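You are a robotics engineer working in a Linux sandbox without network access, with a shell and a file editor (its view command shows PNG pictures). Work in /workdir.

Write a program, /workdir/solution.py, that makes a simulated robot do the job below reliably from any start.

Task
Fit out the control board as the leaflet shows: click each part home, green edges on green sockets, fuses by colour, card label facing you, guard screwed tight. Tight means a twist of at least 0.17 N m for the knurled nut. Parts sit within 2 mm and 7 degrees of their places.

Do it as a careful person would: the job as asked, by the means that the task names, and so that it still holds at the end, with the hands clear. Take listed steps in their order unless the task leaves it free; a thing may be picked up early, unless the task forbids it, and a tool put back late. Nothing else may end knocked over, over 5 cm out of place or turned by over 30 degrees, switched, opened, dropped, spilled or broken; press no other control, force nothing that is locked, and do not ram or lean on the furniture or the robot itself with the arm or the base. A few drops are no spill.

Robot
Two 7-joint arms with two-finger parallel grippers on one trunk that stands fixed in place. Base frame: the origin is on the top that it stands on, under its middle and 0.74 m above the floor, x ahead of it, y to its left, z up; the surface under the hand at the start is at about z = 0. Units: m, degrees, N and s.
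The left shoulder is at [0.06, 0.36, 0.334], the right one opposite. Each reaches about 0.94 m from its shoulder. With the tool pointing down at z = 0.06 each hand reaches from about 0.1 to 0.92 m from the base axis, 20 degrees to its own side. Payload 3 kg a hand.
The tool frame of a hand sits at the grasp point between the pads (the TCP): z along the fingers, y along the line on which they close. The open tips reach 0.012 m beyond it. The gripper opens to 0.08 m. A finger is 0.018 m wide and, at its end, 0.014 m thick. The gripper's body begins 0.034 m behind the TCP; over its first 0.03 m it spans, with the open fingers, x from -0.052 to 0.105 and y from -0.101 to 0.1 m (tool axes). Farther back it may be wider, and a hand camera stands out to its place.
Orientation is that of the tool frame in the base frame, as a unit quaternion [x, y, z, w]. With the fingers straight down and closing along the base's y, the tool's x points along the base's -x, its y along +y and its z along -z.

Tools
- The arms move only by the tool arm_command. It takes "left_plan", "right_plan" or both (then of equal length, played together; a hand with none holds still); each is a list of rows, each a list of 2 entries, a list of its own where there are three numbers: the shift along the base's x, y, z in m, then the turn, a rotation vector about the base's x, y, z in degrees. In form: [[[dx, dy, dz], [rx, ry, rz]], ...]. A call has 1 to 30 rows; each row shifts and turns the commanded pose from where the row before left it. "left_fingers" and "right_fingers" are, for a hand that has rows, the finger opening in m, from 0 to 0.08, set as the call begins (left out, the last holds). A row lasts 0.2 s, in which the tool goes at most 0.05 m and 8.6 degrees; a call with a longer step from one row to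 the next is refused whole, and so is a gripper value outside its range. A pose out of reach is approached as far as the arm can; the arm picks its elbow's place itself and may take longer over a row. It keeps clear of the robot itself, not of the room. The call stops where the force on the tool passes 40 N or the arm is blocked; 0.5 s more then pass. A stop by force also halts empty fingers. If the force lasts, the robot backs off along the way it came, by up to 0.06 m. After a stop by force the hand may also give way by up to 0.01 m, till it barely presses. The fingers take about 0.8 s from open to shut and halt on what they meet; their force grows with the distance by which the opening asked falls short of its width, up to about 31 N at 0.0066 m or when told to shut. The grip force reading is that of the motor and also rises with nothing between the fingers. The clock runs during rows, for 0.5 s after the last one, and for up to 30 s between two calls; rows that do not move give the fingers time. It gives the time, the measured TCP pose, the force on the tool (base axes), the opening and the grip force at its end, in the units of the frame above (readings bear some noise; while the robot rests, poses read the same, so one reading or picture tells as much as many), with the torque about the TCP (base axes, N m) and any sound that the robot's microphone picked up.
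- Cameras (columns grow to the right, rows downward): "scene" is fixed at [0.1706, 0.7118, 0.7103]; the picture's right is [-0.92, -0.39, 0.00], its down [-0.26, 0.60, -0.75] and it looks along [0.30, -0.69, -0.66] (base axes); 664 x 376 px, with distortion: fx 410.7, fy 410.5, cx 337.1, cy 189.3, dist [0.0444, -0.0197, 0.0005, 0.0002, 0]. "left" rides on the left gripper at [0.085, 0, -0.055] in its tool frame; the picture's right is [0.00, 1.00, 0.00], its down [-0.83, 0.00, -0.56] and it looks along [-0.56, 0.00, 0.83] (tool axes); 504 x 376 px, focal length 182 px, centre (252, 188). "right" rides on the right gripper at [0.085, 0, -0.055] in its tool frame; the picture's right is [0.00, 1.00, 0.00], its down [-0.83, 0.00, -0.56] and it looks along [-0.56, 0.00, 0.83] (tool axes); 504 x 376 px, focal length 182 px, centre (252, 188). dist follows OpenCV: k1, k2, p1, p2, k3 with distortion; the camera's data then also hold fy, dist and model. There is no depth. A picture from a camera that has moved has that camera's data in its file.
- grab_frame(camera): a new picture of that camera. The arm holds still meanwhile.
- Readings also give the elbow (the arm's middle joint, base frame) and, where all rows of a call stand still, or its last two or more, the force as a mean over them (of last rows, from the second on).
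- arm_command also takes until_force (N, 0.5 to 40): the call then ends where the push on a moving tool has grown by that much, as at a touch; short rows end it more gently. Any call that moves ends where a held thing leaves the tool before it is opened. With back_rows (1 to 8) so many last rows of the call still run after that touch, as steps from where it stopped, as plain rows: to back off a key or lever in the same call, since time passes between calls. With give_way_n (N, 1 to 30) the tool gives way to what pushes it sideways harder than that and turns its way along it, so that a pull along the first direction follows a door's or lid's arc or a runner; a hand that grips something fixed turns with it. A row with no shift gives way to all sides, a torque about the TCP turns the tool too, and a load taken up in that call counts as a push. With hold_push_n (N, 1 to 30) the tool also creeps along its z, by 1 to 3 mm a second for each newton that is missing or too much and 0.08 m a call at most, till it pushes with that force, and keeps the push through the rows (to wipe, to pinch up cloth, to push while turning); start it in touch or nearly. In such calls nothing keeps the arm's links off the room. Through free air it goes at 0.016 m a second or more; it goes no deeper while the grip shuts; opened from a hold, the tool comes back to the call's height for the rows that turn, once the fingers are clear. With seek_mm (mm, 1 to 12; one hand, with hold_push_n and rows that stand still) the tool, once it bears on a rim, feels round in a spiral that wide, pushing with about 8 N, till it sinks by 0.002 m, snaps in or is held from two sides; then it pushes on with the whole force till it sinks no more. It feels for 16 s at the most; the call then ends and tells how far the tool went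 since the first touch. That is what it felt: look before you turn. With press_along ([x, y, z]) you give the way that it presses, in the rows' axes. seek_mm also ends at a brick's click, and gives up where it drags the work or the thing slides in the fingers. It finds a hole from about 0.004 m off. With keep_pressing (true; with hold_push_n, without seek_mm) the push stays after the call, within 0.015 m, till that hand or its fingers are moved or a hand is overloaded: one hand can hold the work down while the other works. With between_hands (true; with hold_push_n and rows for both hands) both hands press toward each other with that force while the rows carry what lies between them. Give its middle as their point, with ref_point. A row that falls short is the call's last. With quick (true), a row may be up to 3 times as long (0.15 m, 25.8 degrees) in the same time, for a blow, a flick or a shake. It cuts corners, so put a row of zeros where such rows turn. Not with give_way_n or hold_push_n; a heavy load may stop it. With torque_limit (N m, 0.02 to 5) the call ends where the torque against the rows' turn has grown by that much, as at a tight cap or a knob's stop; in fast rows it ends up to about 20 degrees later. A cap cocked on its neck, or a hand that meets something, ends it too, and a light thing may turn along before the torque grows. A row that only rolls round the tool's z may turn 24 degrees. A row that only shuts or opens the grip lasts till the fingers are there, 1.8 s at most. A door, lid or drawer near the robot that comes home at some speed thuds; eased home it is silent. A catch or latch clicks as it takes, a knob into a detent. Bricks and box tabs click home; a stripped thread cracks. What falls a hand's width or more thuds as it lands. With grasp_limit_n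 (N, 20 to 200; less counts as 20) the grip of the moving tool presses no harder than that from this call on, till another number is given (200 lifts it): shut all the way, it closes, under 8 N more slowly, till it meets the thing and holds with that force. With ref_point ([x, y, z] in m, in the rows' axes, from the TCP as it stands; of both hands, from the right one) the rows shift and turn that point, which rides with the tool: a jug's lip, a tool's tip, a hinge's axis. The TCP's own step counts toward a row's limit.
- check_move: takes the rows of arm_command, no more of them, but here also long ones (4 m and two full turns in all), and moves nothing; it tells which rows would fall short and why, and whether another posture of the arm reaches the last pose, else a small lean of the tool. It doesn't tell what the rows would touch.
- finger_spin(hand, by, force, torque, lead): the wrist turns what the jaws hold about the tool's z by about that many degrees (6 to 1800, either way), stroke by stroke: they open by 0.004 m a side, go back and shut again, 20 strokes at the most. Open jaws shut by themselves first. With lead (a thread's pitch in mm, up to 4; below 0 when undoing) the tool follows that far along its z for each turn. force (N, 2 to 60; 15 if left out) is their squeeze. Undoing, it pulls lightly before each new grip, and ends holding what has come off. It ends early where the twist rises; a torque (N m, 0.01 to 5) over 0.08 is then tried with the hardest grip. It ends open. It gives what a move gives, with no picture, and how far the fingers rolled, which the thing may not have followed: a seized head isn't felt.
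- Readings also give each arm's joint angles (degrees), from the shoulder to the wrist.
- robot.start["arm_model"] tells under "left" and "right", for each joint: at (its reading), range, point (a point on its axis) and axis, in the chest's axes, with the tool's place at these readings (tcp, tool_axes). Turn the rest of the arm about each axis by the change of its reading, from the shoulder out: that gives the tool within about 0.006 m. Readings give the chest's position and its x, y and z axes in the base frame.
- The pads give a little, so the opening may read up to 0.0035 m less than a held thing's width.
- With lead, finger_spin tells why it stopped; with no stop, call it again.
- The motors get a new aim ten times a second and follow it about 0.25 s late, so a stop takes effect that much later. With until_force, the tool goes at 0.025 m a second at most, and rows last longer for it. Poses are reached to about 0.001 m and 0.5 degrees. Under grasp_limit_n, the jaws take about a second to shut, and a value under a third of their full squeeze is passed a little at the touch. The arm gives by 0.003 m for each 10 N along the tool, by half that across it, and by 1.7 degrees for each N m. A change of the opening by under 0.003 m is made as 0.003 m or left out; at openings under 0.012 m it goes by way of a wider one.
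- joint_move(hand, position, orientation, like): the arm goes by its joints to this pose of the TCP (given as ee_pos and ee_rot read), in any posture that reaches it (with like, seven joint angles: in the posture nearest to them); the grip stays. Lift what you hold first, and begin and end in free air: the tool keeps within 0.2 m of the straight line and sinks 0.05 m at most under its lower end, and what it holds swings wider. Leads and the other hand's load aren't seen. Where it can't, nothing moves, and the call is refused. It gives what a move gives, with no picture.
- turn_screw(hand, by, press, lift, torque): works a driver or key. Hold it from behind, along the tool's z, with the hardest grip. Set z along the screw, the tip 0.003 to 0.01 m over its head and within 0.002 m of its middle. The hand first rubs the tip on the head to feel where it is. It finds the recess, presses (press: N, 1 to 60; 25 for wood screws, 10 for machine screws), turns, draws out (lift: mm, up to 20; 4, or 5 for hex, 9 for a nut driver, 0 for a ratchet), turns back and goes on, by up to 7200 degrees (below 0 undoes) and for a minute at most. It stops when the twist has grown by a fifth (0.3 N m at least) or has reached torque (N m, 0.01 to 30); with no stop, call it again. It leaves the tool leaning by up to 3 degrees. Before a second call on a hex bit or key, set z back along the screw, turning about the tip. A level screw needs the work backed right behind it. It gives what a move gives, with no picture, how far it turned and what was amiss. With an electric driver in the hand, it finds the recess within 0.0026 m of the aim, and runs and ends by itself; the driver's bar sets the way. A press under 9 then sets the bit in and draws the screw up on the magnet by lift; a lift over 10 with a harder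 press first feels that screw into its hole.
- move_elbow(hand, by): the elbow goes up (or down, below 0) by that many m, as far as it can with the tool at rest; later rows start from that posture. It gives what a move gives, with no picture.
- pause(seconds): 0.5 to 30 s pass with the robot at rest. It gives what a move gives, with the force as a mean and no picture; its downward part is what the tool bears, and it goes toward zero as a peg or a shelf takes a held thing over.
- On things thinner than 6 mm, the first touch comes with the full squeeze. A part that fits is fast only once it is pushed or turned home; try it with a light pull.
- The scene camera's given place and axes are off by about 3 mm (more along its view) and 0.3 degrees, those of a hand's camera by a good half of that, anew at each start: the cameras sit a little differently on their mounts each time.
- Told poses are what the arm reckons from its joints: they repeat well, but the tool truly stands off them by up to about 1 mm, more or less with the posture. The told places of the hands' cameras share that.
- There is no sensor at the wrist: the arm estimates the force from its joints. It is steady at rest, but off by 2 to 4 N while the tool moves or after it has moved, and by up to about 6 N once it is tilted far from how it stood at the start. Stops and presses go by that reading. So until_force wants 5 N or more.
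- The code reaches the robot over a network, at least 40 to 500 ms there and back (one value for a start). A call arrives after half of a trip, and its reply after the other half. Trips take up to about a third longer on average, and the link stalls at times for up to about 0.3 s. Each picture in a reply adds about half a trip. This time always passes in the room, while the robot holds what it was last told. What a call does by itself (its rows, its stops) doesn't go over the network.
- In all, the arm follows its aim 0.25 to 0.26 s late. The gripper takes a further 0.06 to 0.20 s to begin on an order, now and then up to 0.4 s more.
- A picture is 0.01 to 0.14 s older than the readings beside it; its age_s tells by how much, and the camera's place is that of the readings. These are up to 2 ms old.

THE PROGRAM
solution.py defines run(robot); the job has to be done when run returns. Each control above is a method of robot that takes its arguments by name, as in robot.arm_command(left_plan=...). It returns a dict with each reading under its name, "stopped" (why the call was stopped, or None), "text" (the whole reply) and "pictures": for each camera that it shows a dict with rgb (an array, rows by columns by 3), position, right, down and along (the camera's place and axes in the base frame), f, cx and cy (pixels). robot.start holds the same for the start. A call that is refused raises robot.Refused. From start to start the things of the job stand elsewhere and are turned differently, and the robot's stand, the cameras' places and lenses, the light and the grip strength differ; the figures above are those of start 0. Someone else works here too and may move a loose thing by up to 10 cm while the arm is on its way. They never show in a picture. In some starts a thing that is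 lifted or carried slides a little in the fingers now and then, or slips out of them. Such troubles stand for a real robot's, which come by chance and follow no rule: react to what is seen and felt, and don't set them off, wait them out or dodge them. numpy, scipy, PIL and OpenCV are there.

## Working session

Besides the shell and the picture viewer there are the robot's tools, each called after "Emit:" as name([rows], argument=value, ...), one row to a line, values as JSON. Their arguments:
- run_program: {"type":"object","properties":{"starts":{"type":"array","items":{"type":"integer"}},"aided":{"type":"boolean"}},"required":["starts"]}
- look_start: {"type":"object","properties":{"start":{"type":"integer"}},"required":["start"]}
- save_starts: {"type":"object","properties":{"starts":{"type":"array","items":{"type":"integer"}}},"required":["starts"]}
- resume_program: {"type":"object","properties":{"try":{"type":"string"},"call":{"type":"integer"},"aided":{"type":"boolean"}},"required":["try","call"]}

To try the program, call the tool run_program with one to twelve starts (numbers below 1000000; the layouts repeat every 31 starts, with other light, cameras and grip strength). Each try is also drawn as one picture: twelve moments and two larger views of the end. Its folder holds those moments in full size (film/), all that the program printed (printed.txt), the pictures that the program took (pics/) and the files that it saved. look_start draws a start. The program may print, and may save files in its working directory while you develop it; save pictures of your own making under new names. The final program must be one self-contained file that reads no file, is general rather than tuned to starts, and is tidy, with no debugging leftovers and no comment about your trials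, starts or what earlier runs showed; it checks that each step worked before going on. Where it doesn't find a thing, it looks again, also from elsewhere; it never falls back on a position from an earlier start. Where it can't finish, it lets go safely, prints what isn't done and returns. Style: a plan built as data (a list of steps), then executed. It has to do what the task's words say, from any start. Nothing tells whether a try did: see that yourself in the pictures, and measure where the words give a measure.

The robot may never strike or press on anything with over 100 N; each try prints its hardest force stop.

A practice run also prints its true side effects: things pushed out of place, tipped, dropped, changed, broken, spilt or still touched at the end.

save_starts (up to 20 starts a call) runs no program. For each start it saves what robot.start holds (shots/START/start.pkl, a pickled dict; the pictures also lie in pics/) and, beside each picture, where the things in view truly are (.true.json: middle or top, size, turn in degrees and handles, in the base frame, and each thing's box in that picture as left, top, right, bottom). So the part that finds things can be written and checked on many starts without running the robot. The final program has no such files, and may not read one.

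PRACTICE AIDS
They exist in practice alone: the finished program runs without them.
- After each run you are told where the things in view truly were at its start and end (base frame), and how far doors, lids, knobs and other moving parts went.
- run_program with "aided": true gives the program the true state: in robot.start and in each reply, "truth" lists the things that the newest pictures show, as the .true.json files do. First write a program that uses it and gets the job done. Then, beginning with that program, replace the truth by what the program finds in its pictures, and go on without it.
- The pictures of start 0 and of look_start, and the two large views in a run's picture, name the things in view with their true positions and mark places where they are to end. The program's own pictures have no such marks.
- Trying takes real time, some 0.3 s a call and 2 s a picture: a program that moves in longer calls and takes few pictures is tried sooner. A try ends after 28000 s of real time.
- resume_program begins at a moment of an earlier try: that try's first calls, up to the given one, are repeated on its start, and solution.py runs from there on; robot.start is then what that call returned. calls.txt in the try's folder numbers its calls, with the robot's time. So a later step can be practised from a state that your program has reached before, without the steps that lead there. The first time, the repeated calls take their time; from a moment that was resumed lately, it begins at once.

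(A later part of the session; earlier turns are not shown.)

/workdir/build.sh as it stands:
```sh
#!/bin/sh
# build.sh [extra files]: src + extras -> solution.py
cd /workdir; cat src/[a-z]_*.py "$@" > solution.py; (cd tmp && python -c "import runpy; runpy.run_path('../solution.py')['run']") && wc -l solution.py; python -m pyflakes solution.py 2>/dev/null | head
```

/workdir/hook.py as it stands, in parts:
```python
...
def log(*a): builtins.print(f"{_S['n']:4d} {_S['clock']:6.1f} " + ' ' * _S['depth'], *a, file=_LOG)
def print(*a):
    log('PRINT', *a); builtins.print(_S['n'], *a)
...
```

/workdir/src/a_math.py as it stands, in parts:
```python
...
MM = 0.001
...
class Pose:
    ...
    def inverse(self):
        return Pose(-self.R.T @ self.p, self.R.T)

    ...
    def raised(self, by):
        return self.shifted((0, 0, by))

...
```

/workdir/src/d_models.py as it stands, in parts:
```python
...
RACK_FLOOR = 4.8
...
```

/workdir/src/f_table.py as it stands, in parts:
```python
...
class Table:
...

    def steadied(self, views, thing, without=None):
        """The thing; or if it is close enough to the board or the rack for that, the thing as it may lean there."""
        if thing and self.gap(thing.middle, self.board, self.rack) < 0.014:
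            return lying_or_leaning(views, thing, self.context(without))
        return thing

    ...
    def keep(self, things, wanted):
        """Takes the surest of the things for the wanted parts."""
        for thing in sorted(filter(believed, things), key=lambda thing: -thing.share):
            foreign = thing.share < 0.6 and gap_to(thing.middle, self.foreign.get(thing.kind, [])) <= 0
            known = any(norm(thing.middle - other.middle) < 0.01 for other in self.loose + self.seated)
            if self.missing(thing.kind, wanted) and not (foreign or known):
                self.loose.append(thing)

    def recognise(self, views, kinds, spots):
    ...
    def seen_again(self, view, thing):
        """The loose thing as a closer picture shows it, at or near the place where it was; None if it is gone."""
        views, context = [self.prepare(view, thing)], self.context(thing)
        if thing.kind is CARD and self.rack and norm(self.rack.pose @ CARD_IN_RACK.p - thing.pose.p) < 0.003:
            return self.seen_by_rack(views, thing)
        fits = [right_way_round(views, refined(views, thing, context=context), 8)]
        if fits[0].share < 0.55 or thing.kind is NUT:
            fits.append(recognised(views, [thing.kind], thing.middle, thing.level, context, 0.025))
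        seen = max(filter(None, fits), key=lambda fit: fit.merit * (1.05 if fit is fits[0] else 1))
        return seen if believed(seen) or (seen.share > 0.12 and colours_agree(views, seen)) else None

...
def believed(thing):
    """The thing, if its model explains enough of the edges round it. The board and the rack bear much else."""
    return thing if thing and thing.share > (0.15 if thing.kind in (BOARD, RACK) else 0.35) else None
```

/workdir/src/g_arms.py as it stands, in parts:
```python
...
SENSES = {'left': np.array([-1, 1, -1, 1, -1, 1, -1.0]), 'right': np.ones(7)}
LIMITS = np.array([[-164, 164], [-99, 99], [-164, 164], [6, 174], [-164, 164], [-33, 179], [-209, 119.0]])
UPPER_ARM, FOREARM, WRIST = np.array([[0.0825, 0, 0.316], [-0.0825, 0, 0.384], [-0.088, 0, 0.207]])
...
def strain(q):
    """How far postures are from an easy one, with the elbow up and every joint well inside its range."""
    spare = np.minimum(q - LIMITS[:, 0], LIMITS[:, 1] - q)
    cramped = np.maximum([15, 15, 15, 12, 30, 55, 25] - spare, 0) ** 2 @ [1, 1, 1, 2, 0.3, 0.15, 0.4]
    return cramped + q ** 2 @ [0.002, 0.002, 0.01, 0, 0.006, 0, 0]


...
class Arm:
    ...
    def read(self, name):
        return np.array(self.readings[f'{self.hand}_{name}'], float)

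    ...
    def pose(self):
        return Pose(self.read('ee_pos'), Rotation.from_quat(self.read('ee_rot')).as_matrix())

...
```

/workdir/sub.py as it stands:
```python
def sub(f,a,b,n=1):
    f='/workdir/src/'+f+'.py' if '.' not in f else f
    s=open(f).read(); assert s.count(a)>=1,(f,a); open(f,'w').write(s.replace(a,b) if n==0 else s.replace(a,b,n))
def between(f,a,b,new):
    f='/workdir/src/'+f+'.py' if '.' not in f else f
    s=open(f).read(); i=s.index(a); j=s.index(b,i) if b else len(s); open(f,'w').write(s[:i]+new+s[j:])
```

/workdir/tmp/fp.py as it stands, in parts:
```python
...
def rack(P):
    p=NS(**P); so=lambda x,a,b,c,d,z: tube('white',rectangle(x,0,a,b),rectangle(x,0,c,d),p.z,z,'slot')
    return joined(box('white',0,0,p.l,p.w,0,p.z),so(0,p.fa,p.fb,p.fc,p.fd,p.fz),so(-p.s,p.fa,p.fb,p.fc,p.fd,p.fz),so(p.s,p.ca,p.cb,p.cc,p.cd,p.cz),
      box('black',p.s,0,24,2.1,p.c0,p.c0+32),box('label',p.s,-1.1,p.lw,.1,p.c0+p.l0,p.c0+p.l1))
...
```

```bash
cd /workdir && python - <<'E'
exec(open('sub.py').read())
sub('f_table','''    def steadied(self''','''    def resting(self, thing):
        """The thing, raised if it was fitted so low that it would lie within the table or the rack's floor."""
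        corners, support = thing.pose @ thing.kind.corners, 0
        if self.rack:
            support = RACK_FLOOR * MM * (abs(self.rack.pose.inverse() @ corners)[:, :2] < (0.073, 0.014)).all(1)
        return replace(thing, pose=thing.pose.raised(max((support - corners[:, 2]).max(), 0)))

    def steadied(self''')
sub('f_table',"                self.loose.append(thing)\n","                self.loose.append(self.resting(thing))\n")
sub('f_table',"return seen if believed(seen) or","return self.resting(seen) if believed(seen) or")
E
./build.sh hook.py; grep -c "REFUSED" runs/03[01]*/log.txt | tr '\n' ' '; echo; grep -h "REFUSED" runs/03[01]*/log.txt | cut -c16-140 | sed 's/^ *//' | sort | uniq -c | sort -rn | head; for s in 030_start146 031_start162 031_start174; do cut -c1-120 runs/$s/printed.txt; done
```

```text
2181 solution.py
runs/030_start124/log.txt:0 runs/030_start125/log.txt:2 runs/030_start127/log.txt:2 runs/030_start130/log.txt:2 runs/030_start134/log.txt:2 runs/030_start139/log.txt:1 runs/030_start142/log.txt:1 runs/030_start146/log.txt:9 runs/031_start156/log.txt:2 runs/031_start159/log.txt:1 runs/031_start162/log.txt:3 runs/031_start163/log.txt:2 runs/031_start166/log.txt:0 runs/031_start167/log.txt:1 runs/031_start168/log.txt:29 runs/031_start169/log.txt:20 runs/031_start172/log.txt:0 runs/031_start174/log.txt:3 runs/031_start178/log.txt:2 runs/031_start185/log.txt:0 
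     82 REFUSED joint_move it found no way there; nothing moved
128 driver Z: the left hand does not get to [0.44 0.26 0.12]
119 driver Z: the stepper driver is no longer where it was
214 driver Z: the stepper driver slipped out of the right hand
400 driver X: the stepper driver slipped out of the left hand
667 wireless module: the left hand does not get to [0.23 0.13 0.06]
424 yellow fuse: the left hand did not get hold of the yellow fuse
558 wireless module: the left hand does not get to [0.29 0.18 0.06]
```

```bash
cd /workdir && f(){ awk -v a=$2 -v b=$3 '$1>=a && $1<=b' runs/$1/log.txt | grep -v "found\|pic" | sed -E "s/ +/ /g; s/F \[[^]]*\] T [-0-9.]+ op [0-9.]+ [0-9.]+//" | cut -c1-${4:-170}; }; f 031_start162 655 680; echo; f 031_start174 550 560; echo; f 030_start146 120 128
```

```text
 655 1120.2 . l arm_c 3 -> [403.0 400.7 43.3]y140 l-0,-0  q 65 27 -55 157 73 23 81 
 655 1120.2 reach_in left [402.7 400.1 19.0]y140 l0,-0 wireless module[402.7 400.1 7.7]h-40 up[0. 0. 1.] s0.67
 656 1123.4 . l arm_c 13 force=6 -> [403.7 400.6 19.1]y140 l-0,0  q 59 32 -48 154 81 24 76 
 656 1123.4 reach_in = True cpu 0.0
 657 1124.6 . l arm_c 1 fingers=0.0 -> [403.7 400.3 19.2]y140 l-0,0  q 59 32 -48 154 81 24 76 
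 657 1124.6 take = True cpu 0.6
 658 1126.8 . l arm_c 8 -> [403.5 400.1 96.2]y140 l-0,0  q 90 20 -85 162 52 26 96 
 658 1126.8 fetch = left cpu 0.6
 658 1126.8 click_home left wireless module
 658 1126.8 gauge left wireless module
 658 1126.8 aim left wireless module
 658 1126.8 travel left [234.5 133.1 60.9]y90 l0,-0
 659 1134.1 . l joint 0 -> [444.9 329.2 136.4]y119 l-18,11  q 49 0 -50 151 26 43 97 
 660 1136.5 . l joint 0 -> [488.3 409.8 331.7]y103 l0,0  q -7 -20 0 140 0 60 97 
 661 1139.0 . l joint 0 -> [414.8 309.7 179.4]y10 l18,22  q -15 -3 28 145 -12 64 31 
 662 1141.5 . l joint 0 -> [300.8 221.9 110.7]y-90 l32,26  q -30 12 64 150 -22 68 -37 
 663 1144.3 . l joint 0 -> [212.4 141.5 138.4]y171 l32,12  q -44 32 97 155 -35 73 -101 
 664 1146.7 . l joint 0 -> [174.9 86.4 234.2]y83 l13,-10  q -54 49 128 160 -48 78 -166 
 666 1149.4 . l arm_c 7 -> [230.8 124.2 68.8]y89 l1,-1  q -58 -0 110 174 -8 7 -210 
 667 1152.3 . l joint 0 -> [175.2 86.9 234.1]y83 l13,-10  q -51 51 126 160 -49 80 -165 
 667 1152.3 PRINT wireless module: the left hand does not get to [0.23 0.13 0.06]
 667 1152.3 recover
 667 1152.3 get_rid left
 667 1152.3 put_down left [360.0 -20.0 0.0]y-10 l0,0
 667 1152.3 travel left [360.0 -20.0 94.7]y-10 l0,-0
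 668 1155.0 . l joint 0 -> [210.9 87.4 181.2]y150 l28,13  q -39 38 99 147 -33 79 -118 
 669 1156.9 . l joint 0 -> [307.6 87.9 172.5]y-134 l24,27  q -27 21 74 135 -14 76 -74 
 670 1159.2 . l joint 0 -> [322.5 31.6 103.7]y-71 l14,16  q 5 18 44 138 -12 51 -13 
 671 1161.4 . l joint 0 -> [360.0 -20.2 94.9]y-10 l0,0  q 36 16 15 140 -10 25 48 
 673 1163.1 . l arm_c 5 -> [360.3 -20.0 27.7]y-10 l-0,-0  q 40 26 9 138 -15 16 53 
 674 1165.1 . l arm_c 8 force=6 -> [360.6 -20.5 20.7]y-10 l-0,-0  q 40 28 9 138 -16 15 53 stopped in row 7 (left hand): the force on the tool changed by as much as was as
 675 1166.1 . l arm_c 1 fingers=0.0436 -> [360.6 -20.5 20.6]y-10 l-0,-0  q 40 28 9 138 -16 15 53 
 676 1167.5 . l arm_c 4 -> [359.2 -19.1 78.0]y-10 l-0,0  q 36 18 14 140 -10 23 49 
 676 1167.5 travel left [240.0 710.0 330.0]y60 l0,-0
 677 1170.3 . l joint 0 -> [496.5 388.6 252.6]y28 l5,1  q -4 -12 2 145 -6 48 30 
 678 1172.3 . l joint 0 -> [249.8 619.7 376.6]y63 l-3,-4  q -47 -44 -8 151 -1 72 10 
 679 1174.3 . l joint 0 -> [239.9 709.9 330.0]y60 l-0,0  q -52 -27 -10 146 -5 61 2 
 679 1174.3 fetch wireless module
 679 1174.3 best_way wireless module
 679 1174.3 best_way = Way(71 right wireless module[360.0 -20.0 6.3]h170 up[0. 0. 1.] s1.00 w31.6 meet None aside None) cpu 0.1
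 679 1174.3 take right wireless module[360.0 -20.0 6.3]h170 up[0. 0. 1.] s1.00 .
 679 1174.3 travel right [360.0 -20.0 77.7]y-10 l0,-0 0.0436 .
 680 1176.3 . r arm_c 1 fingers=0.0436 -> [239.8 -710.0 329.8]y-60 l-0,-0  q -52 -27 -10 146 -5 61 1 

 550 944.8 . l arm_c 1 fingers=0.0 -> [365.2 407.7 19.6]y88 l-0,0  q 81 49 -64 159 96 43 18 
 550 944.8 take = True cpu 1.2
 551 947.0 . l arm_c 8 -> [365.1 408.2 95.6]y88 l0,0  q 100 44 -88 165 77 46 29 
 551 947.0 fetch = left cpu 1.2
 551 947.0 click_home left wireless module
 551 947.0 gauge left wireless module
 551 947.0 aim left wireless module
 551 947.0 travel left [285.1 182.5 62.0]y-90 l0,-0
 552 952.4 . l joint 0 -> [496.4 343.0 193.6]y68 l-35,4  q 56 2 -65 141 43 58 29 
 553 955.3 . l joint 0 -> [414.5 378.0 80.6]y4 l5,23  q -10 10 8 148 -10 46 11 
 554 958.2 . l joint 0 -> [442.6 285.3 113.5]y-68 l10,-7  q -77 17 83 155 -62 32 -6 
 556 960.4 . l arm_c 6 -> [285.1 182.8 102.1]y-90 l-0,-0  q -91 19 113 173 -51 22 -18 
 558 962.0 . l arm_c 4 -> [287.1 181.1 70.2]y-90 l-0,0  q -58 3 88 174 -26 7 -34 
 558 962.0 PRINT wireless module: the left hand does not get to [0.29 0.18 0.06]
 558 962.0 recover
 558 962.0 get_rid left
 558 962.0 put_down left [340.0 0.0 0.0]y28 l0,0
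 558 962.0 travel left [340.0 0.0 94.7]y-152 l0,-0
 559 965.4 . l joint 0 -> [189.3 16.9 71.5]y-88 l4,23  q -3 22 60 153 -3 32 -27 
 560 967.8 . l joint 0 -> [340.3 0.0 95.0]y-152 l0,-0  q 26 13 24 145 -14 23 -89 

 120 203.9 . l arm_c 3 -> [191.7 132.8 41.8]y167 l-3,-14  q -84 -14 140 160 -132 2 -4 
 120 203.9 reach_in left [197.4 131.8 17.5]y168 l-3,-15 stepper driver[191.2 133.2 8.3]h168 up[ 0.97 0. -0.26] s0.90
 121 207.1 . l arm_c 13 force=6 -> [197.1 132.5 17.4]y167 l-4,-15  q -98 -19 156 156 -143 5 9 
 121 207.1 reach_in = True cpu 0.0
 122 208.2 . l arm_c 1 fingers=0.0 -> [196.8 132.3 17.4]y167 l-3,-15  q -97 -19 155 157 -141 5 8 
 122 208.2 take = True cpu 0.4
 123 210.8 . l arm_c 8 -> [180.8 135.0 92.0]y167 l-3,-15  q -30 -19 90 161 -139 -11 9 
 123 210.8 pass_on left Way(414 left stepper driver[189.6 132.6 8.3]h167 up[ 0.97 0. -0.26] s0.59 w20.4 meet [440.0 258.7 111.3]y90 l-135,0 aside None)
 123 210.8 travel left [440.0 261.4 118.8]y-90 l-45,-0
 125 213.1 . l arm_c 7 -> [364.7 72.3 159.7]y-153 l-2,-30  q -52 -38 91 142 -120 -22 21 
 127 216.3 . l arm_c 16 -> [488.7 181.2 207.1]y-120 l6,-21  q -96 -25 116 120 -164 -33 73 
 128 219.0 . l joint 0 -> [181.0 134.9 92.1]y167 l-3,-15  q -30 -19 91 160 -141 -12 12 
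 128 219.0 PRINT driver Z: the left hand does not get to [0.44 0.26 0.12]
 128 219.0 recover
 128 219.0 get_rid left
 128 219.0 put_down left [351.5 -12.2 10.5]y138 l-51,-55
 128 219.0 travel left [366.7 -26.2 91.6]y-42 l10,11
```

```bash
cd /workdir && cat > tmp/q4.py <<'E'
import re,glob,collections
C=collections.Counter(); 
for f in sorted(glob.glob('/workdir/runs/0[23]*/log.txt')):
    if '_start' not in f or int(f.split('/')[-2][:3])<25: continue
    for l in open(f):
        m=re.search(r'\. ([lr]) (joint|arm_c).* -> (\[.*?\]).* q ((?:-?\d+ ){7})',l)
        if m:
            q=list(map(int,m[4].split()))
            if q[3]>=164: C[m[2],q[3]]+=1
            if m[2]=='joint' and q[3]>=168: print(f.split('/')[-2],l.split()[0],m[1],m[3],q)
print(sorted(C.items()))
E
./py tmp/q4.py | tail -32
```

```text
025_start35 267 l [360.3 299.6 400.8] [48, -68, -12, 168, -60, 73, -91]
027_start78 694 r [334.7 -40.7 140.3] [4, 6, 44, 168, 1, -23, -2]
030_start125 25 l [184.3 112.6 73.5] [54, -1, 9, 168, 1, 28, 1]
030_start130 655 l [343.6 190.8 96.9] [30, -3, 0, 168, -1, 15, -59]
030_start134 285 l [318.9 339.8 74.9] [-63, -16, 78, 172, 82, 30, 34]
031_start156 25 l [184.7 111.0 75.0] [54, -1, 9, 168, 2, 29, 1]
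031_start159 392 r [88.5 -92.5 76.6] [-21, 25, 74, 168, -135, 12, 83]
031_start159 458 r [274.1 -91.6 175.3] [-4, -44, 66, 168, 83, 46, -92]
031_start159 467 r [123.4 -85.6 100.4] [20, -34, 88, 174, 108, 26, -74]
[(('arm_c', 164), 38), (('arm_c', 165), 29), (('arm_c', 166), 83), (('arm_c', 167), 27), (('arm_c', 168), 18), (('arm_c', 169), 4), (('arm_c', 170), 6), (('arm_c', 171), 4), (('arm_c', 172), 4), (('arm_c', 173), 3), (('arm_c', 174), 7), (('joint', 164), 40), (('joint', 165), 26), (('joint', 166), 42), (('joint', 167), 8), (('joint', 168), 7), (('joint', 172), 1), (('joint', 174), 1)]
```

```bash
cd /workdir && python - <<'E'
exec(open('sub.py').read())
sub('g_arms',"[6, 174]","[6, 171]")
sub('g_arms',"np.maximum([15, 15, 15, 12, 30, 55, 25] - spare, 0) ** 2 @ [1, 1, 1, 2, 0.3, 0.15, 0.4]","np.maximum([15, 15, 15, 9, 30, 55, 25] - spare, 0) ** 2 @ [1, 1, 1, 5, 0.3, 0.15, 0.6]")
E
./build.sh hook.py; (nohup ./py tmp/t6.py $(seq 0 2 30) > tmp/o1.txt 2>&1 &) ; (nohup ./py tmp/t6.py $(seq 1 2 29) > tmp/o2.txt 2>&1 &); sleep 100; cat tmp/o1.txt tmp/o2.txt
```

```text
2181 solution.py
0: drR>81 drL>82 drR>112 drL>284 drL>371 fuL>122 fuL~528 fuL>104 moR~252 moR73 caL72 guR13 nuL116 nuR184 | t max 0.4 mean 0.12, legs 1.7, deg 107
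2: drR>73 drR>134 drR>253 drL~266 drL>65 drR~531 drL>61 fuL>106 fuL>202 moR77 caR229 guR29 nuL143 nuL~381 nuR115 | t max 0.2 mean 0.10, legs 1.8, deg 110
1: drL>167 drL>365 drR~386 drL>70 drR~360 drL>76 drR~412 drL>64 fuL>142 fuL>92 moL~526 moR78 caL280 guL34 nuR135 nuR248 | t max 0.6 mean 0.14, legs 1.9, deg 113
```

Emit:
run_program(starts=[190,199,200,216,206,207,210,211,212,213,214,215], aided=true)

```text
start 190: the program ran to its end; ended at 1384 s after 786 calls; force stops 3, the hardest at 65 N; side effects: none; picture: runs/034_start190/film.png
truly, at the start (base frame, m): driver guard middle [0.334, -0.113, 0.005], turned -102.0 degrees; stepper driver middle [0.091, 0.207, 0.008], turned -164.0 degrees; stepper driver middle [0.205, 0.29, 0.008], turned -175.0 degrees; stepper driver middle [0.36, 0.291, 0.008], turned -37.0 degrees; stepper driver middle [0.173, 0.237, 0.008], turned 149.0 degrees; stepper driver middle [0.096, 0.058, 0.008], turned 65.0 degrees; fuse middle [0.098, -0.074, 0.007], turned 97.0 degrees; fuse middle [0.223, -0.072, 0.002], turned 7.0 degrees; wireless module middle [0.255, 0.368, 0.007], turned 33.0 degrees; knurled nut middle [0.071, 0.115, 0.007], turned -1.0 degrees; knurled nut middle [0.37, 0.123, 0.007], turned 177.0 degrees; leaflet middle [0.526, 0.19, 0.133], turned -90.0 degrees
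truly, at the end (base frame, m): driver guard middle [0.243, 0.09, 0.051], turned 90.0 degrees; stepper driver middle [0.243, 0.146, 0.029], turned -90.0 degrees; stepper driver middle [0.243, 0.062, 0.029], turned -90.0 degrees; stepper driver middle [0.243, 0.034, 0.029], turned -90.0 degrees; stepper driver middle [0.243, 0.09, 0.029], turned -90.0 degrees; stepper driver middle [0.243, 0.118, 0.029], turned -90.0 degrees; fuse middle [0.185, 0.162, 0.026], turned 90.0 degrees; fuse middle [0.185, 0.128, 0.026], turned 90.0 degrees; wireless module middle [0.185, 0.082, 0.025], turned -90.0 degrees; memory card middle [0.185, 0.028, 0.03], turned -90.0 degrees; knurled nut middle [0.243, 0.175, 0.063], turned 21.0 degrees; knurled nut middle [0.243, 0.005, 0.063], turned 27.0 degrees; cross brace middle [0.25, -0.755, 0.005], turned -82.0 degrees; sun gear middle [0.25, -0.865, 0.034], turned -80.0 degrees; scrap tray middle [0.23, 0.88, 0.014], turned -90.0 degrees; ring gear middle [0.085, -0.8, 0.008], turned -90.0 degrees

start 199: the program ran to its end; ended at 1409 s after 754 calls; force stops 0; side effects: none; picture: runs/034_start199/film.png
truly, at the start (base frame, m): driver guard middle [0.387, -0.043, 0.005], turned -88.0 degrees; stepper driver middle [0.165, 0.302, 0.008], turned 152.0 degrees; stepper driver middle [0.372, 0.453, 0.008], turned -11.0 degrees; stepper driver middle [0.145, 0.243, 0.008], turned 4.0 degrees; stepper driver middle [0.439, 0.422, 0.008], turned -14.0 degrees; stepper driver middle [0.448, 0.275, 0.008], turned -23.0 degrees; fuse middle [0.116, 0.146, 0.002], turned 121.0 degrees; fuse middle [0.243, 0.039, 0.002], turned 9.0 degrees; wireless module middle [0.36, 0.372, 0.007], turned -44.0 degrees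; memory card middle [0.205, -0.119, 0.021], turned -123.0 degrees; knurled nut middle [0.371, -0.188, 0.007], turned 81.0 degrees; knurled nut middle [0.262, -0.186, 0.007], turned -120.0 degrees; leaflet middle [0.603, 0.153, 0.133], turned -92.0 degrees; cracked gear middle [0.3, 0.63, 0.012], turned -90.0 degrees; clamp knob middle [0.32, 0.768, 0.099], turned -90.0 degrees; new gear middle [0.32, 0.768, 0.072], turned -82.0 degrees
truly, at the end (base frame, m): driver guard middle [0.343, 0.191, 0.051], turned -90.0 degrees; stepper driver middle [0.343, 0.246, 0.029], turned -90.0 degrees; stepper driver middle [0.343, 0.19, 0.029], turned -90.0 degrees; stepper driver middle [0.343, 0.218, 0.029], turned -89.0 degrees; stepper driver middle [0.343, 0.162, 0.029], turned -90.0 degrees; stepper driver middle [0.343, 0.134, 0.029], turned -90.0 degrees; fuse middle [0.285, 0.263, 0.026], turned 90.0 degrees; fuse middle [0.285, 0.228, 0.026], turned 90.0 degrees; wireless module middle [0.285, 0.182, 0.023], turned -90.0 degrees; memory card middle [0.285, 0.128, 0.03], turned -90.0 degrees; knurled nut middle [0.343, 0.105, 0.063], turned 112.0 degrees; knurled nut middle [0.343, 0.275, 0.063], turned 43.0 degrees; clamp knob middle [0.32, 0.768, 0.099], turned -90.0 degrees; gear guard middle [0.32, 0.789, 0.088], turned -90.0 degrees; new gear middle [0.32, 0.768, 0.072], turned -82.0 degrees; ring gear middle [0.185, -0.7, 0.008], turned -90.0 degrees
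183 driver Y: the stepper driver is no longer where it was

start 200: the program ran to its end; ended at 1043 s after 538 calls; force stops 0; side effects: none; picture: runs/034_start200/film.png
truly, at the start (base frame, m): driver guard middle [0.457, -0.175, 0.005], turned -22.0 degrees; stepper driver middle [0.227, 0.359, 0.008], turned 42.0 degrees; stepper driver middle [0.274, 0.32, 0.008], turned -88.0 degrees; stepper driver middle [0.151, 0.173, 0.008], turned -102.0 degrees; stepper driver middle [0.393, 0.305, 0.008], turned -20.0 degrees; fuse middle [0.264, -0.11, 0.002], turned -85.0 degrees; fuse middle [0.329, -0.055, 0.002], turned 3.0 degrees; wireless module middle [0.428, 0.437, 0.007], turned 4.0 degrees; knurled nut middle [0.21, 0.111, 0.007], turned 91.0 degrees; knurled nut middle [0.118, 0.031, 0.007], turned -127.0 degrees; leaflet middle [0.546, 0.155, 0.133], turned -90.0 degrees
truly, at the end (base frame, m): driver guard middle [0.457, -0.175, 0.005], turned -22.0 degrees; stepper driver middle [0.343, 0.14, 0.029], turned -90.0 degrees; stepper driver middle [0.343, 0.112, 0.029], turned -90.0 degrees; stepper driver middle [0.343, 0.084, 0.029], turned -90.0 degrees; stepper driver middle [0.124, 0.426, 0.008], turned -4.0 degrees; stepper driver middle [0.343, 0.168, 0.029], turned -90.0 degrees; fuse middle [0.264, -0.11, 0.002], turned -85.0 degrees; fuse middle [0.329, -0.055, 0.002], turned 3.0 degrees; wireless module middle [0.428, 0.437, 0.007], turned 4.0 degrees; knurled nut middle [0.21, 0.111, 0.007], turned 91.0 degrees; knurled nut middle [0.118, 0.031, 0.007], turned -127.0 degrees; ring gear middle [0.185, -0.75, 0.008], turned -90.0 degrees; cross brace middle [0.35, -0.705, 0.005], turned -82.0 degrees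; sun gear middle [0.35, -0.815, 0.034], turned -80.0 degrees; cracked gear middle [0.3, 0.58, 0.012], turned -90.0 degrees; gearbox base middle [0.25, -0.975, 0.034], turned -90.0 degrees
254 driver X: no stepper driver is found within reach
309 driver X: the left hand did not get hold of the stepper driver
350 driver X: no stepper driver is found within reach
387 driver X: no stepper driver is found within reach
425 driver X: no stepper driver is found within reach
463 driver X: no stepper driver is found within reach
501 driver X: no stepper driver is found within reach
538 driver X: no stepper driver is found within reach
538 Not done: driver X, blue fuse, yellow fuse, wireless module, memory card, guard, right nut, left nut

start 216: the program ran to its end; ended at 2214 s after 1235 calls; force stops 2, the hardest at 40 N; side effects: none; picture: runs/034_start216/film.png
truly, at the start (base frame, m): driver guard middle [0.329, -0.223, 0.005], turned -105.0 degrees; stepper driver middle [0.434, 0.22, 0.008], turned -57.0 degrees; stepper driver middle [0.283, 0.367, 0.008], turned -64.0 degrees; stepper driver middle [0.148, 0.141, 0.008], turned 175.0 degrees; stepper driver middle [0.379, 0.301, 0.008], turned 174.0 degrees; stepper driver middle [0.224, 0.239, 0.008], turned -112.0 degrees; fuse middle [0.104, -0.112, 0.005], turned -148.0 degrees; fuse middle [0.215, 0.043, 0.002], turned -18.0 degrees; wireless module middle [0.108, 0.237, 0.007], turned 116.0 degrees; memory card middle [0.152, -0.151, 0.021], turned -60.0 degrees; knurled nut middle [0.258, -0.077, 0.007], turned 67.0 degrees; knurled nut middle [0.235, -0.281, 0.007], turned 150.0 degrees; leaflet middle [0.609, -0.042, 0.133], turned -86.0 degrees
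truly, at the end (base frame, m): fuse middle [0.285, 0.128, 0.026], turned 90.0 degrees; wireless module middle [0.285, 0.082, 0.023], turned -90.0 degrees; memory card middle [0.285, 0.028, 0.03], turned -90.0 degrees; knurled nut middle [0.343, 0.175, 0.063], turned 29.0 degrees; ring gear middle [0.185, -0.8, 0.008], turned -90.0 degrees; cross brace middle [0.35, -0.755, 0.005], turned -82.0 degrees; sun gear middle [0.35, -0.865, 0.034], turned -80.0 degrees; gearbox base middle [0.25, -1.025, 0.034], turned -90.0 degrees
193 driver Z: the stepper driver slipped out of the right hand
247 driver Z: the stepper driver slipped out of the right hand
482 blue fuse: the left hand did not get hold of the blue fuse
533 blue fuse: the left hand did not get hold of the blue fuse
586 blue fuse: the left hand did not get hold of the blue fuse
639 blue fuse: the left hand did not get hold of the blue fuse
692 blue fuse: the left hand did not get hold of the blue fuse
744 blue fuse: the left hand did not get hold of the blue fuse

start 206: the program ran to its end; ended at 1280 s after 710 calls; force stops 2, the hardest at 64 N; side effects: none; picture: runs/034_start206/film.png
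truly, at the start (base frame, m): driver guard middle [0.397, -0.26, 0.005], turned -91.0 degrees; stepper driver middle [0.295, 0.244, 0.008], turned 41.0 degrees; stepper driver middle [0.451, 0.256, 0.008], turned -76.0 degrees; stepper driver middle [0.181, 0.204, 0.008], turned -98.0 degrees; stepper driver middle [0.244, 0.312, 0.008], turned -146.0 degrees; stepper driver middle [0.386, 0.17, 0.008], turned 145.0 degrees; fuse middle [0.12, -0.191, 0.002], turned -82.0 degrees; fuse middle [0.35, -0.174, 0.002], turned -177.0 degrees; wireless module middle [0.179, 0.092, 0.007], turned -49.0 degrees; memory card middle [0.249, -0.27, 0.021], turned -111.0 degrees; knurled nut middle [0.138, -0.074, 0.007], turned 152.0 degrees; knurled nut middle [0.205, -0.039, 0.007], turned 138.0 degrees; leaflet middle [0.571, -0.138, 0.133], turned -78.0 degrees; slot rack middle [0.267, -0.224, 0.009], turned -111.0 degrees
truly, at the end (base frame, m): driver guard middle [0.344, -0.01, 0.051], turned -90.0 degrees; stepper driver middle [0.343, -0.066, 0.029], turned -90.0 degrees; stepper driver middle [0.343, -0.038, 0.029], turned -90.0 degrees; stepper driver middle [0.343, -0.01, 0.029], turned -90.0 degrees; stepper driver middle [0.343, 0.046, 0.029], turned -90.0 degrees; stepper driver middle [0.343, 0.018, 0.029], turned -90.0 degrees; fuse middle [0.285, 0.062, 0.026], turned 90.0 degrees; fuse middle [0.285, 0.028, 0.026], turned 90.0 degrees; wireless module middle [0.285, -0.018, 0.024], turned -90.0 degrees; memory card middle [0.285, -0.072, 0.031], turned -90.0 degrees; knurled nut middle [0.343, -0.095, 0.063], turned 21.0 degrees; knurled nut middle [0.343, 0.075, 0.063], turned -54.0 degrees; clamp knob middle [0.32, 0.568, 0.099], turned -90.0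 degrees; gear guard middle [0.32, 0.589, 0.088], turned -90.0 degrees; new gear middle [0.32, 0.568, 0.072], turned -82.0 degrees; scrap tray middle [0.33, 0.78, 0.014], turned -90.0 degrees

start 207: the program ran to its end; ended at 1303 s after 799 calls; force stops 0; side effects: none; picture: runs/034_start207/film.png
truly, at the start (base frame, m): driver guard middle [0.538, -0.198, 0.005], turned 71.0 degrees; stepper driver middle [0.407, 0.321, 0.008], turned 32.0 degrees; stepper driver middle [0.453, 0.204, 0.008], turned 75.0 degrees; stepper driver middle [0.272, 0.275, 0.008], turned -87.0 degrees; stepper driver middle [0.223, 0.275, 0.008], turned -1.0 degrees; stepper driver middle [0.234, 0.349, 0.008], turned -175.0 degrees; fuse middle [0.207, -0.146, 0.002], turned 26.0 degrees; fuse middle [0.427, -0.022, 0.002], turned -102.0 degrees; wireless module middle [0.361, 0.409, 0.007], turned 56.0 degrees; memory card middle [0.139, -0.101, 0.021], turned -76.0 degrees; knurled nut middle [0.377, -0.091, 0.007], turned -52.0 degrees; knurled nut middle [0.257, -0.153, 0.007], turned 51.0 degrees; leaflet middle [0.639, 0.16, 0.133], turned -99.0 degrees
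truly, at the end (base frame, m): driver guard middle [0.343, 0.091, 0.051], turned 90.0 degrees; stepper driver middle [0.343, 0.034, 0.029], turned -90.0 degrees; stepper driver middle [0.343, 0.062, 0.029], turned -90.0 degrees; stepper driver middle [0.343, 0.09, 0.029], turned -90.0 degrees; stepper driver middle [0.343, 0.118, 0.029], turned -90.0 degrees; stepper driver middle [0.343, 0.146, 0.029], turned -90.0 degrees; fuse middle [0.285, 0.163, 0.026], turned 90.0 degrees; fuse middle [0.285, 0.128, 0.026], turned 90.0 degrees; wireless module middle [0.285, 0.082, 0.023], turned -90.0 degrees; memory card middle [0.285, 0.028, 0.03], turned -90.0 degrees; knurled nut middle [0.343, 0.005, 0.063], turned -60.0 degrees; knurled nut middle [0.343, 0.175, 0.063], turned 30.0 degrees; ring gear middle [0.185, -0.8, 0.008], turned -90.0 degrees; cross brace middle [0.35, -0.755, 0.005], turned -82.0 degrees; sun gear middle [0.35, -0.865, 0.034], turned -80.0 degrees; gearbox base middle [0.25, -1.025, 0.034], turned -90.0 degrees
171 driver Y: the stepper driver slipped out of the right hand
542 right nut: the knurled nut slipped out of the left hand

start 210: the program ran to its end; ended at 1506 s after 863 calls; force stops 0; side effects: none; picture: runs/034_start210/film.png
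truly, at the start (base frame, m): driver guard middle [0.408, -0.301, 0.005], turned -83.0 degrees; stepper driver middle [0.307, 0.147, 0.008], turned -2.0 degrees; stepper driver middle [0.2, 0.185, 0.008], turned -53.0 degrees; stepper driver middle [0.124, 0.214, 0.008], turned 133.0 degrees; stepper driver middle [0.467, 0.142, 0.008], turned -98.0 degrees; stepper driver middle [0.395, 0.2, 0.008], turned 95.0 degrees; fuse middle [0.282, -0.218, 0.015], turned -56.0 degrees; fuse middle [0.165, -0.15, 0.002], turned -97.0 degrees; wireless module middle [0.18, 0.084, 0.007], turned -165.0 degrees; memory card middle [0.312, -0.263, 0.021], turned -56.0 degrees; knurled nut middle [0.207, -0.375, 0.007], turned -119.0 degrees; knurled nut middle [0.411, -0.149, 0.007], turned 26.0 degrees; leaflet middle [0.615, -0.046, 0.133], turned -88.0 degrees; slot rack middle [0.284, -0.222, 0.009], turned -56.0 degrees
truly, at the end (base frame, m): driver guard middle [0.344, -0.01, 0.051], turned -90.0 degrees; stepper driver middle [0.343, -0.066, 0.029], turned -90.0 degrees; stepper driver middle [0.343, -0.038, 0.029], turned -90.0 degrees; stepper driver middle [0.343, 0.018, 0.029], turned -90.0 degrees; stepper driver middle [0.343, 0.046, 0.029], turned -90.0 degrees; stepper driver middle [0.343, -0.01, 0.029], turned -90.0 degrees; fuse middle [0.285, 0.062, 0.026], turned 90.0 degrees; fuse middle [0.285, 0.028, 0.026], turned 90.0 degrees; wireless module middle [0.285, -0.018, 0.023], turned -92.0 degrees; knurled nut middle [0.343, 0.075, 0.063], turned 87.0 degrees; cross brace middle [0.35, -0.855, 0.005], turned -82.0 degrees; ring gear middle [0.185, -0.9, 0.008], turned -90.0 degrees; sun gear middle [0.35, -0.965, 0.034], turned -80.0 degrees; cracked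 gear middle [0.3, 0.43, 0.012], turned -90.0 degrees
46 driver E1: the left hand did not get hold of the stepper driver
86 driver E1: the stepper driver slipped out of the left hand
139 driver E1: the stepper driver slipped out of the right hand

start 211: the program ran to its end; ended at 1222 s after 727 calls; force stops 2, the hardest at 40 N; side effects: none; picture: runs/034_start211/film.png
truly, at the start (base frame, m): driver guard middle [0.384, -0.322, 0.005], turned -68.0 degrees; stepper driver middle [0.539, 0.209, 0.008], turned -35.0 degrees; stepper driver middle [0.406, 0.203, 0.008], turned 169.0 degrees; stepper driver middle [0.286, 0.297, 0.008], turned -49.0 degrees; stepper driver middle [0.172, 0.232, 0.008], turned 142.0 degrees; stepper driver middle [0.459, -0.01, 0.008], turned 126.0 degrees; fuse middle [0.257, -0.149, 0.002], turned -24.0 degrees; fuse middle [0.215, -0.067, 0.002], turned -6.0 degrees; wireless module middle [0.352, 0.154, 0.007], turned 9.0 degrees; knurled nut middle [0.184, -0.017, 0.007], turned -172.0 degrees; knurled nut middle [0.417, 0.053, 0.007], turned 178.0 degrees; leaflet middle [0.643, -0.043, 0.133], turned -85.0 degrees
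truly, at the end (base frame, m): driver guard middle [0.343, -0.01, 0.051], turned 90.0 degrees; stepper driver middle [0.343, 0.018, 0.029], turned -90.0 degrees; stepper driver middle [0.343, -0.038, 0.029], turned -90.0 degrees; stepper driver middle [0.343, -0.01, 0.029], turned -90.0 degrees; stepper driver middle [0.343, 0.046, 0.029], turned -90.0 degrees; stepper driver middle [0.343, -0.066, 0.029], turned -90.0 degrees; fuse middle [0.285, 0.062, 0.027], turned 90.0 degrees; fuse middle [0.285, 0.028, 0.026], turned 90.0 degrees; wireless module middle [0.285, -0.018, 0.023], turned -90.0 degrees; memory card middle [0.285, -0.072, 0.03], turned -89.0 degrees; knurled nut middle [0.343, -0.095, 0.063], turned 80.0 degrees; knurled nut middle [0.343, 0.075, 0.063], turned -142.0 degrees; cross brace middle [0.35, -0.855, 0.005], turned -82.0 degrees; ring gear middle [0.185, -0.9, 0.008], turned -90.0 degrees; sun gear middle [0.35, -0.965, 0.034], turned -80.0 degrees

start 212: the program ran to its end; ended at 1465 s after 773 calls; force stops 0; side effects: none; picture: runs/034_start212/film.png
truly, at the start (base frame, m): driver guard middle [0.427, -0.151, 0.005], turned -78.0 degrees; stepper driver middle [0.371, 0.203, 0.008], turned 105.0 degrees; stepper driver middle [0.434, 0.12, 0.008], turned -57.0 degrees; stepper driver middle [0.314, 0.25, 0.008], turned 105.0 degrees; stepper driver middle [0.43, -0.015, 0.008], turned -15.0 degrees; stepper driver middle [0.462, 0.248, 0.008], turned -145.0 degrees; fuse middle [0.246, -0.16, 0.002], turned 19.0 degrees; fuse middle [0.283, -0.089, 0.002], turned 60.0 degrees; wireless module middle [0.268, 0.283, 0.007], turned -171.0 degrees; memory card middle [0.139, -0.117, 0.021],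 turned -89.0 degrees; knurled nut middle [0.411, -0.29, 0.007], turned 150.0 degrees; knurled nut middle [0.196, 0.119, 0.007], turned 115.0 degrees; leaflet middle [0.621, 0.011, 0.133], turned -92.0 degrees
truly, at the end (base frame, m): driver guard middle [0.343, 0.039, 0.051], turned -90.0 degrees; stepper driver middle [0.343, 0.04, 0.029], turned -90.0 degrees; stepper driver middle [0.343, -0.016, 0.029], turned -90.0 degrees; stepper driver middle [0.343, 0.096, 0.029], turned -90.0 degrees; stepper driver middle [0.343, 0.068, 0.029], turned -90.0 degrees; stepper driver middle [0.343, 0.012, 0.029], turned -90.0 degrees; fuse middle [0.285, 0.112, 0.026], turned 90.0 degrees; fuse middle [0.285, 0.078, 0.026], turned 90.0 degrees; wireless module middle [0.285, 0.032, 0.024], turned -89.0 degrees; memory card middle [0.285, -0.022, 0.03], turned -90.0 degrees; knurled nut middle [0.343, -0.045, 0.063], turned 139.0 degrees; knurled nut middle [0.343, 0.125, 0.063], turned -21.0 degrees; ring gear middle [0.185, -0.85, 0.008], turned -90.0 degrees; cross brace middle [0.35, -0.805, 0.005], turned -82.0 degrees; sun gear middle [0.35, -0.915, 0.034], turned -80.0 degrees; cracked gear middle [0.3, 0.48, 0.012], turned -90.0 degrees
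313 yellow fuse: the left hand did not get hold of the yellow fuse
363 yellow fuse: the left hand did not get hold of the yellow fuse

start 213: the program ran to its end; ended at 1327 s after 696 calls; force stops 0; side effects: none; picture: runs/034_start213/film.png
truly, at the start (base frame, m): driver guard middle [0.422, -0.337, 0.005], turned -164.0 degrees; stepper driver middle [0.371, 0.323, 0.008], turned -97.0 degrees; stepper driver middle [0.31, 0.313, 0.008], turned -19.0 degrees; stepper driver middle [0.501, 0.194, 0.008], turned 106.0 degrees; stepper driver middle [0.456, 0.013, 0.008], turned 124.0 degrees; fuse middle [0.413, -0.188, 0.002], turned 146.0 degrees; fuse middle [0.374, -0.128, 0.002], turned -31.0 degrees; wireless module middle [0.376, 0.174, 0.007], turned -23.0 degrees; memory card middle [0.248, -0.28, 0.021], turned -91.0 degrees; knurled nut middle [0.166, -0.263, 0.007], turned -108.0 degrees; leaflet middle [0.641, 0.011, 0.133], turned -89.0 degrees; slot rack middle [0.249, -0.23, 0.009], turned -91.0 degrees
truly, at the end (base frame, m): driver guard middle [0.422, -0.337, 0.005], turned -164.0 degrees; stepper driver middle [0.343, 0.046, 0.029], turned -90.0 degrees; stepper driver middle [0.343, 0.018, 0.029], turned -90.0 degrees; stepper driver middle [0.343, -0.01, 0.029], turned -90.0 degrees; stepper driver middle [0.343, -0.038, 0.029], turned -90.0 degrees; stepper driver middle [0.343, -0.066, 0.029], turned -90.0 degrees; fuse middle [0.285, 0.062, 0.026], turned 90.0 degrees; fuse middle [0.374, -0.128, 0.002], turned -31.0 degrees; wireless module middle [0.376, 0.174, 0.007], turned -23.0 degrees; memory card middle [0.248, -0.28, 0.021], turned -91.0 degrees; knurled nut middle [0.166, -0.263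, 0.007], turned -108.0 degrees; knurled nut middle [0.16, -0.023, 0.007], turned 170.0 degrees; clamp knob middle [0.32, 0.568, 0.099], turned -90.0 degrees; gear guard middle [0.32, 0.589, 0.088], turned -90.0 degrees; new gear middle [0.32, 0.568, 0.072], turned -82.0 degrees; scrap tray middle [0.33, 0.78, 0.014], turned -90.0 degrees
169 driver Z: the stepper driver slipped out of the right hand
432 yellow fuse: no yellow fuse is found within reach
474 yellow fuse: no yellow fuse is found within reach
511 yellow fuse: no yellow fuse is found within reach
548 yellow fuse: no yellow fuse is found within reach
585 yellow fuse: no yellow fuse is found within reach
622 yellow fuse: no yellow fuse is found within reach
659 yellow fuse: no yellow fuse is found within reach
696 yellow fuse: no yellow fuse is found within reach
696 Not done: yellow fuse, wireless module, memory card, guard, right nut, left nut

start 214: the program ran to its end; ended at 1610 s after 885 calls; force stops 2, the hardest at 62 N; side effects: none; picture: runs/034_start214/film.png
truly, at the start (base frame, m): driver guard middle [0.398, -0.236, 0.005], turned 22.0 degrees; stepper driver middle [0.428, 0.081, 0.008], turned 54.0 degrees; stepper driver middle [0.249, 0.339, 0.008], turned 144.0 degrees; stepper driver middle [0.343, 0.401, 0.008], turned -133.0 degrees; stepper driver middle [0.191, 0.233, 0.008], turned -78.0 degrees; stepper driver middle [0.441, 0.31, 0.008], turned -120.0 degrees; fuse middle [0.289, -0.013, 0.002], turned 106.0 degrees; fuse middle [0.175, 0.12, 0.002], turned -48.0 degrees; wireless module middle [0.167, 0.293, 0.007], turned -77.0 degrees; memory card middle [0.24, -0.136, 0.021], turned -86.0 degrees; knurled nut middle [0.307, -0.076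, 0.007], turned 44.0 degrees; knurled nut middle [0.166, -0.2, 0.007], turned -170.0 degrees; leaflet middle [0.639, 0.175, 0.133], turned -82.0 degrees
truly, at the end (base frame, m): driver guard middle [0.343, 0.14, 0.051], turned -90.0 degrees; stepper driver middle [0.343, 0.084, 0.029], turned -90.0 degrees; stepper driver middle [0.343, 0.196, 0.029], turned -90.0 degrees; stepper driver middle [0.343, 0.14, 0.029], turned -90.0 degrees; stepper driver middle [0.343, 0.168, 0.029], turned -90.0 degrees; stepper driver middle [0.343, 0.112, 0.029], turned -90.0 degrees; wireless module middle [0.285, 0.132, 0.023], turned -90.0 degrees; memory card middle [0.285, 0.078, 0.03], turned -90.0 degrees; knurled nut middle [0.343, 0.055, 0.063], turned -179.0 degrees; knurled nut middle [0.343, 0.225, 0.063], turned -134.0 degrees; clamp knob middle [0.32, 0.718, 0.099], turned -90.0 degrees; gear guard middle [0.32, 0.739, 0.088], turned -90.0 degrees; new gear middle [0.32, 0.718, 0.072], turned -82.0 degrees; ring gear middle [0.185, -0.75, 0.008], turned -90.0 degrees; cross brace middle [0.35, -0.705, 0.005], turned -82.0 degrees; sun gear middle [0.35, -0.815, 0.034], turned -80.0 degrees
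405 yellow fuse: the left hand does not get to [0.29 0.18 0.07]
600 right nut: the left hand did not get hold of the knurled nut

start 215: the program ran to its end; ended at 1331 s after 832 calls; force stops 0; side effects: none; picture: runs/034_start215/film.png
truly, at the start (base frame, m): driver guard middle [0.385, -0.244, 0.005], turned -124.0 degrees; stepper driver middle [0.19, 0.096, 0.008], turned -137.0 degrees; stepper driver middle [0.199, -0.124, 0.008], turned -49.0 degrees; stepper driver middle [0.224, 0.225, 0.008], turned 72.0 degrees; stepper driver middle [0.118, 0.183, 0.008], turned 9.0 degrees; stepper driver middle [0.385, 0.269, 0.008], turned 28.0 degrees; fuse middle [0.15, -0.209, 0.002], turned -59.0 degrees; fuse middle [0.144, -0.147, 0.002], turned 138.0 degrees; wireless module middle [0.319, 0.196, 0.007], turned 4.0 degrees; memory card middle [0.263, -0.263, 0.021], turned -94.0 degrees; knurled nut middle [0.218, -0.053, 0.007], turned -7.0 degrees; knurled nut middle [0.284, -0.389, 0.007], turned 130.0 degrees; leaflet middle [0.637, 0.026, 0.133], turned -83.0 degrees
truly, at the end (base frame, m): fuse middle [0.285, 0.028, 0.027], turned 90.0 degrees; wireless module middle [0.285, -0.018, 0.024], turned -90.0 degrees; knurled nut middle [0.343, 0.075, 0.063], turned 130.0 degrees; cross brace middle [0.35, -0.855, 0.005], turned -82.0 degrees; ring gear middle [0.185, -0.9, 0.008], turned -90.0 degrees; sun gear middle [0.35, -0.965, 0.034], turned -80.0 degrees
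212 driver Y: the stepper driver slipped out of the right hand
```

```bash
cd /workdir; cat tmp/o1.txt tmp/o2.txt | cut -c1-250 | grep -E "NONE|NOROUTE|NOCHAIN|[0-9]{4} " ; wc -l tmp/o1.txt tmp/o2.txt; echo; grep -E "found|best_way =|PRINT" runs/034_start213/log.txt | awk '$1>=380 && $1<=475' | cut -c1-140 | grep -v "driver"; grep -E "found .*fuse" runs/034_start213/log.txt | head -5 | cut -c1-140
```

```text
4: drL>120 drR~380 drL>82 drR~523 drL>80 t2/186 R2/181 drR~564 drL>73 drR~710 drL>74 R2/181 fuL~1495 fuL>265 R3/226 fuL>178 R3/217 moR~342 moR101 s2/153 caL242 guR76 s2/168 nuR203 nuR330 | t max 7.9 mean 1.21, legs 1.7, deg 104
14: drR>135 drR>215 drL~408 drL>71 drL~356 drL>70 drL~1769 t3/111 drL>76 fuL>180 fuL~339 fuL>107 moL~301 moR78 caL88 guR89 nuR125 nuR224 | t max 4.0 mean 0.59, legs 1.8, deg 101
26: drL>68 drR>76 drL>79 drR>86 drR>188 fuL>113 fuL~1116 fuL>104 moR~298 moR64 caL68 guL71 nuL122 nuR126 | t max 0.2 mean 0.08, legs 1.6, deg 95
30: drR>84 drR>354 drR~323 drR>86 drL~304 drL>63 [driver X NONE] [blue fuse NONE] fuR~454 fuL>99 moL~747 moR82 caL208 guL29 nuL126 nuL~338 nuR120 | t max 0.4 mean 0.09, legs 1.6, deg 103
27: drR>68 drR>78 drL>133 drL~304 drL>62 drR~448 drL>64 fuL~347 fuL>101 [yellow fuse NONE] moR~241 moR74 caR202 guL25 nuL150 nuR~527 nuL124 | t max 0.4 mean 0.09, legs 1.7, deg 95
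  16 tmp/o1.txt
  15 tmp/o2.txt
  31 total

 432  801.1   PRINT yellow fuse: no yellow fuse is found within reach
 474  867.8     found leaflet[638.0 13.0 132.0]h2 up[0. 0. 1.] s1.00
 474  867.8     found board[314.7 -9.9 31.1]h0 up[0. 0. 1.] s0.54
 474  867.8     found rack[247.2 -230.2 9.1]h-91 up[0. 0. 1.] s0.38
 474  867.8     found blue fuse[284.6 62.1 26.4]h-90 up[0. 0. 1.] s1.00
 474  867.8     found guard[421.1 -336.3 3.9]h16 up[0. 0. 1.] s0.80
 474  867.8     found memory card[246.5 -280.2 20.9]h-91 up[0. 0. 1.] s0.89
 474  867.8     found knurled nut[165.0 -262.9 7.2]h-7 up[0. 0. 1.] s0.88
 474  867.8     found knurled nut[157.7 -23.7 7.2]h-1 up[0. 0. 1.] s0.74
 474  867.8     found wireless module[375.9 174.2 7.8]h-22 up[0. 0. 1.] s0.71
 474  867.8     found yellow fuse[372.7 -127.8 2.2]h-31 up[0.   1.   0.05] s0.70
 474  867.8   PRINT yellow fuse: no yellow fuse is found within reach
  22   29.6     found blue fuse[411.7 -187.4 2.4]h147 up[0.   1.   0.05] s0.67
  22   29.6     found yellow fuse[372.4 -127.8 2.2]h-30 up[0.   1.   0.05] s0.63
 210  397.9     found yellow fuse[373.0 -127.8 2.2]h-31 up[0.   1.   0.05] s0.68
 210  397.9     found blue fuse[411.8 -187.3 2.2]h146 up[0.   1.   0.05] s0.62
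 474  867.8     found blue fuse[284.6 62.1 26.4]h-90 up[0. 0. 1.] s1.00
```

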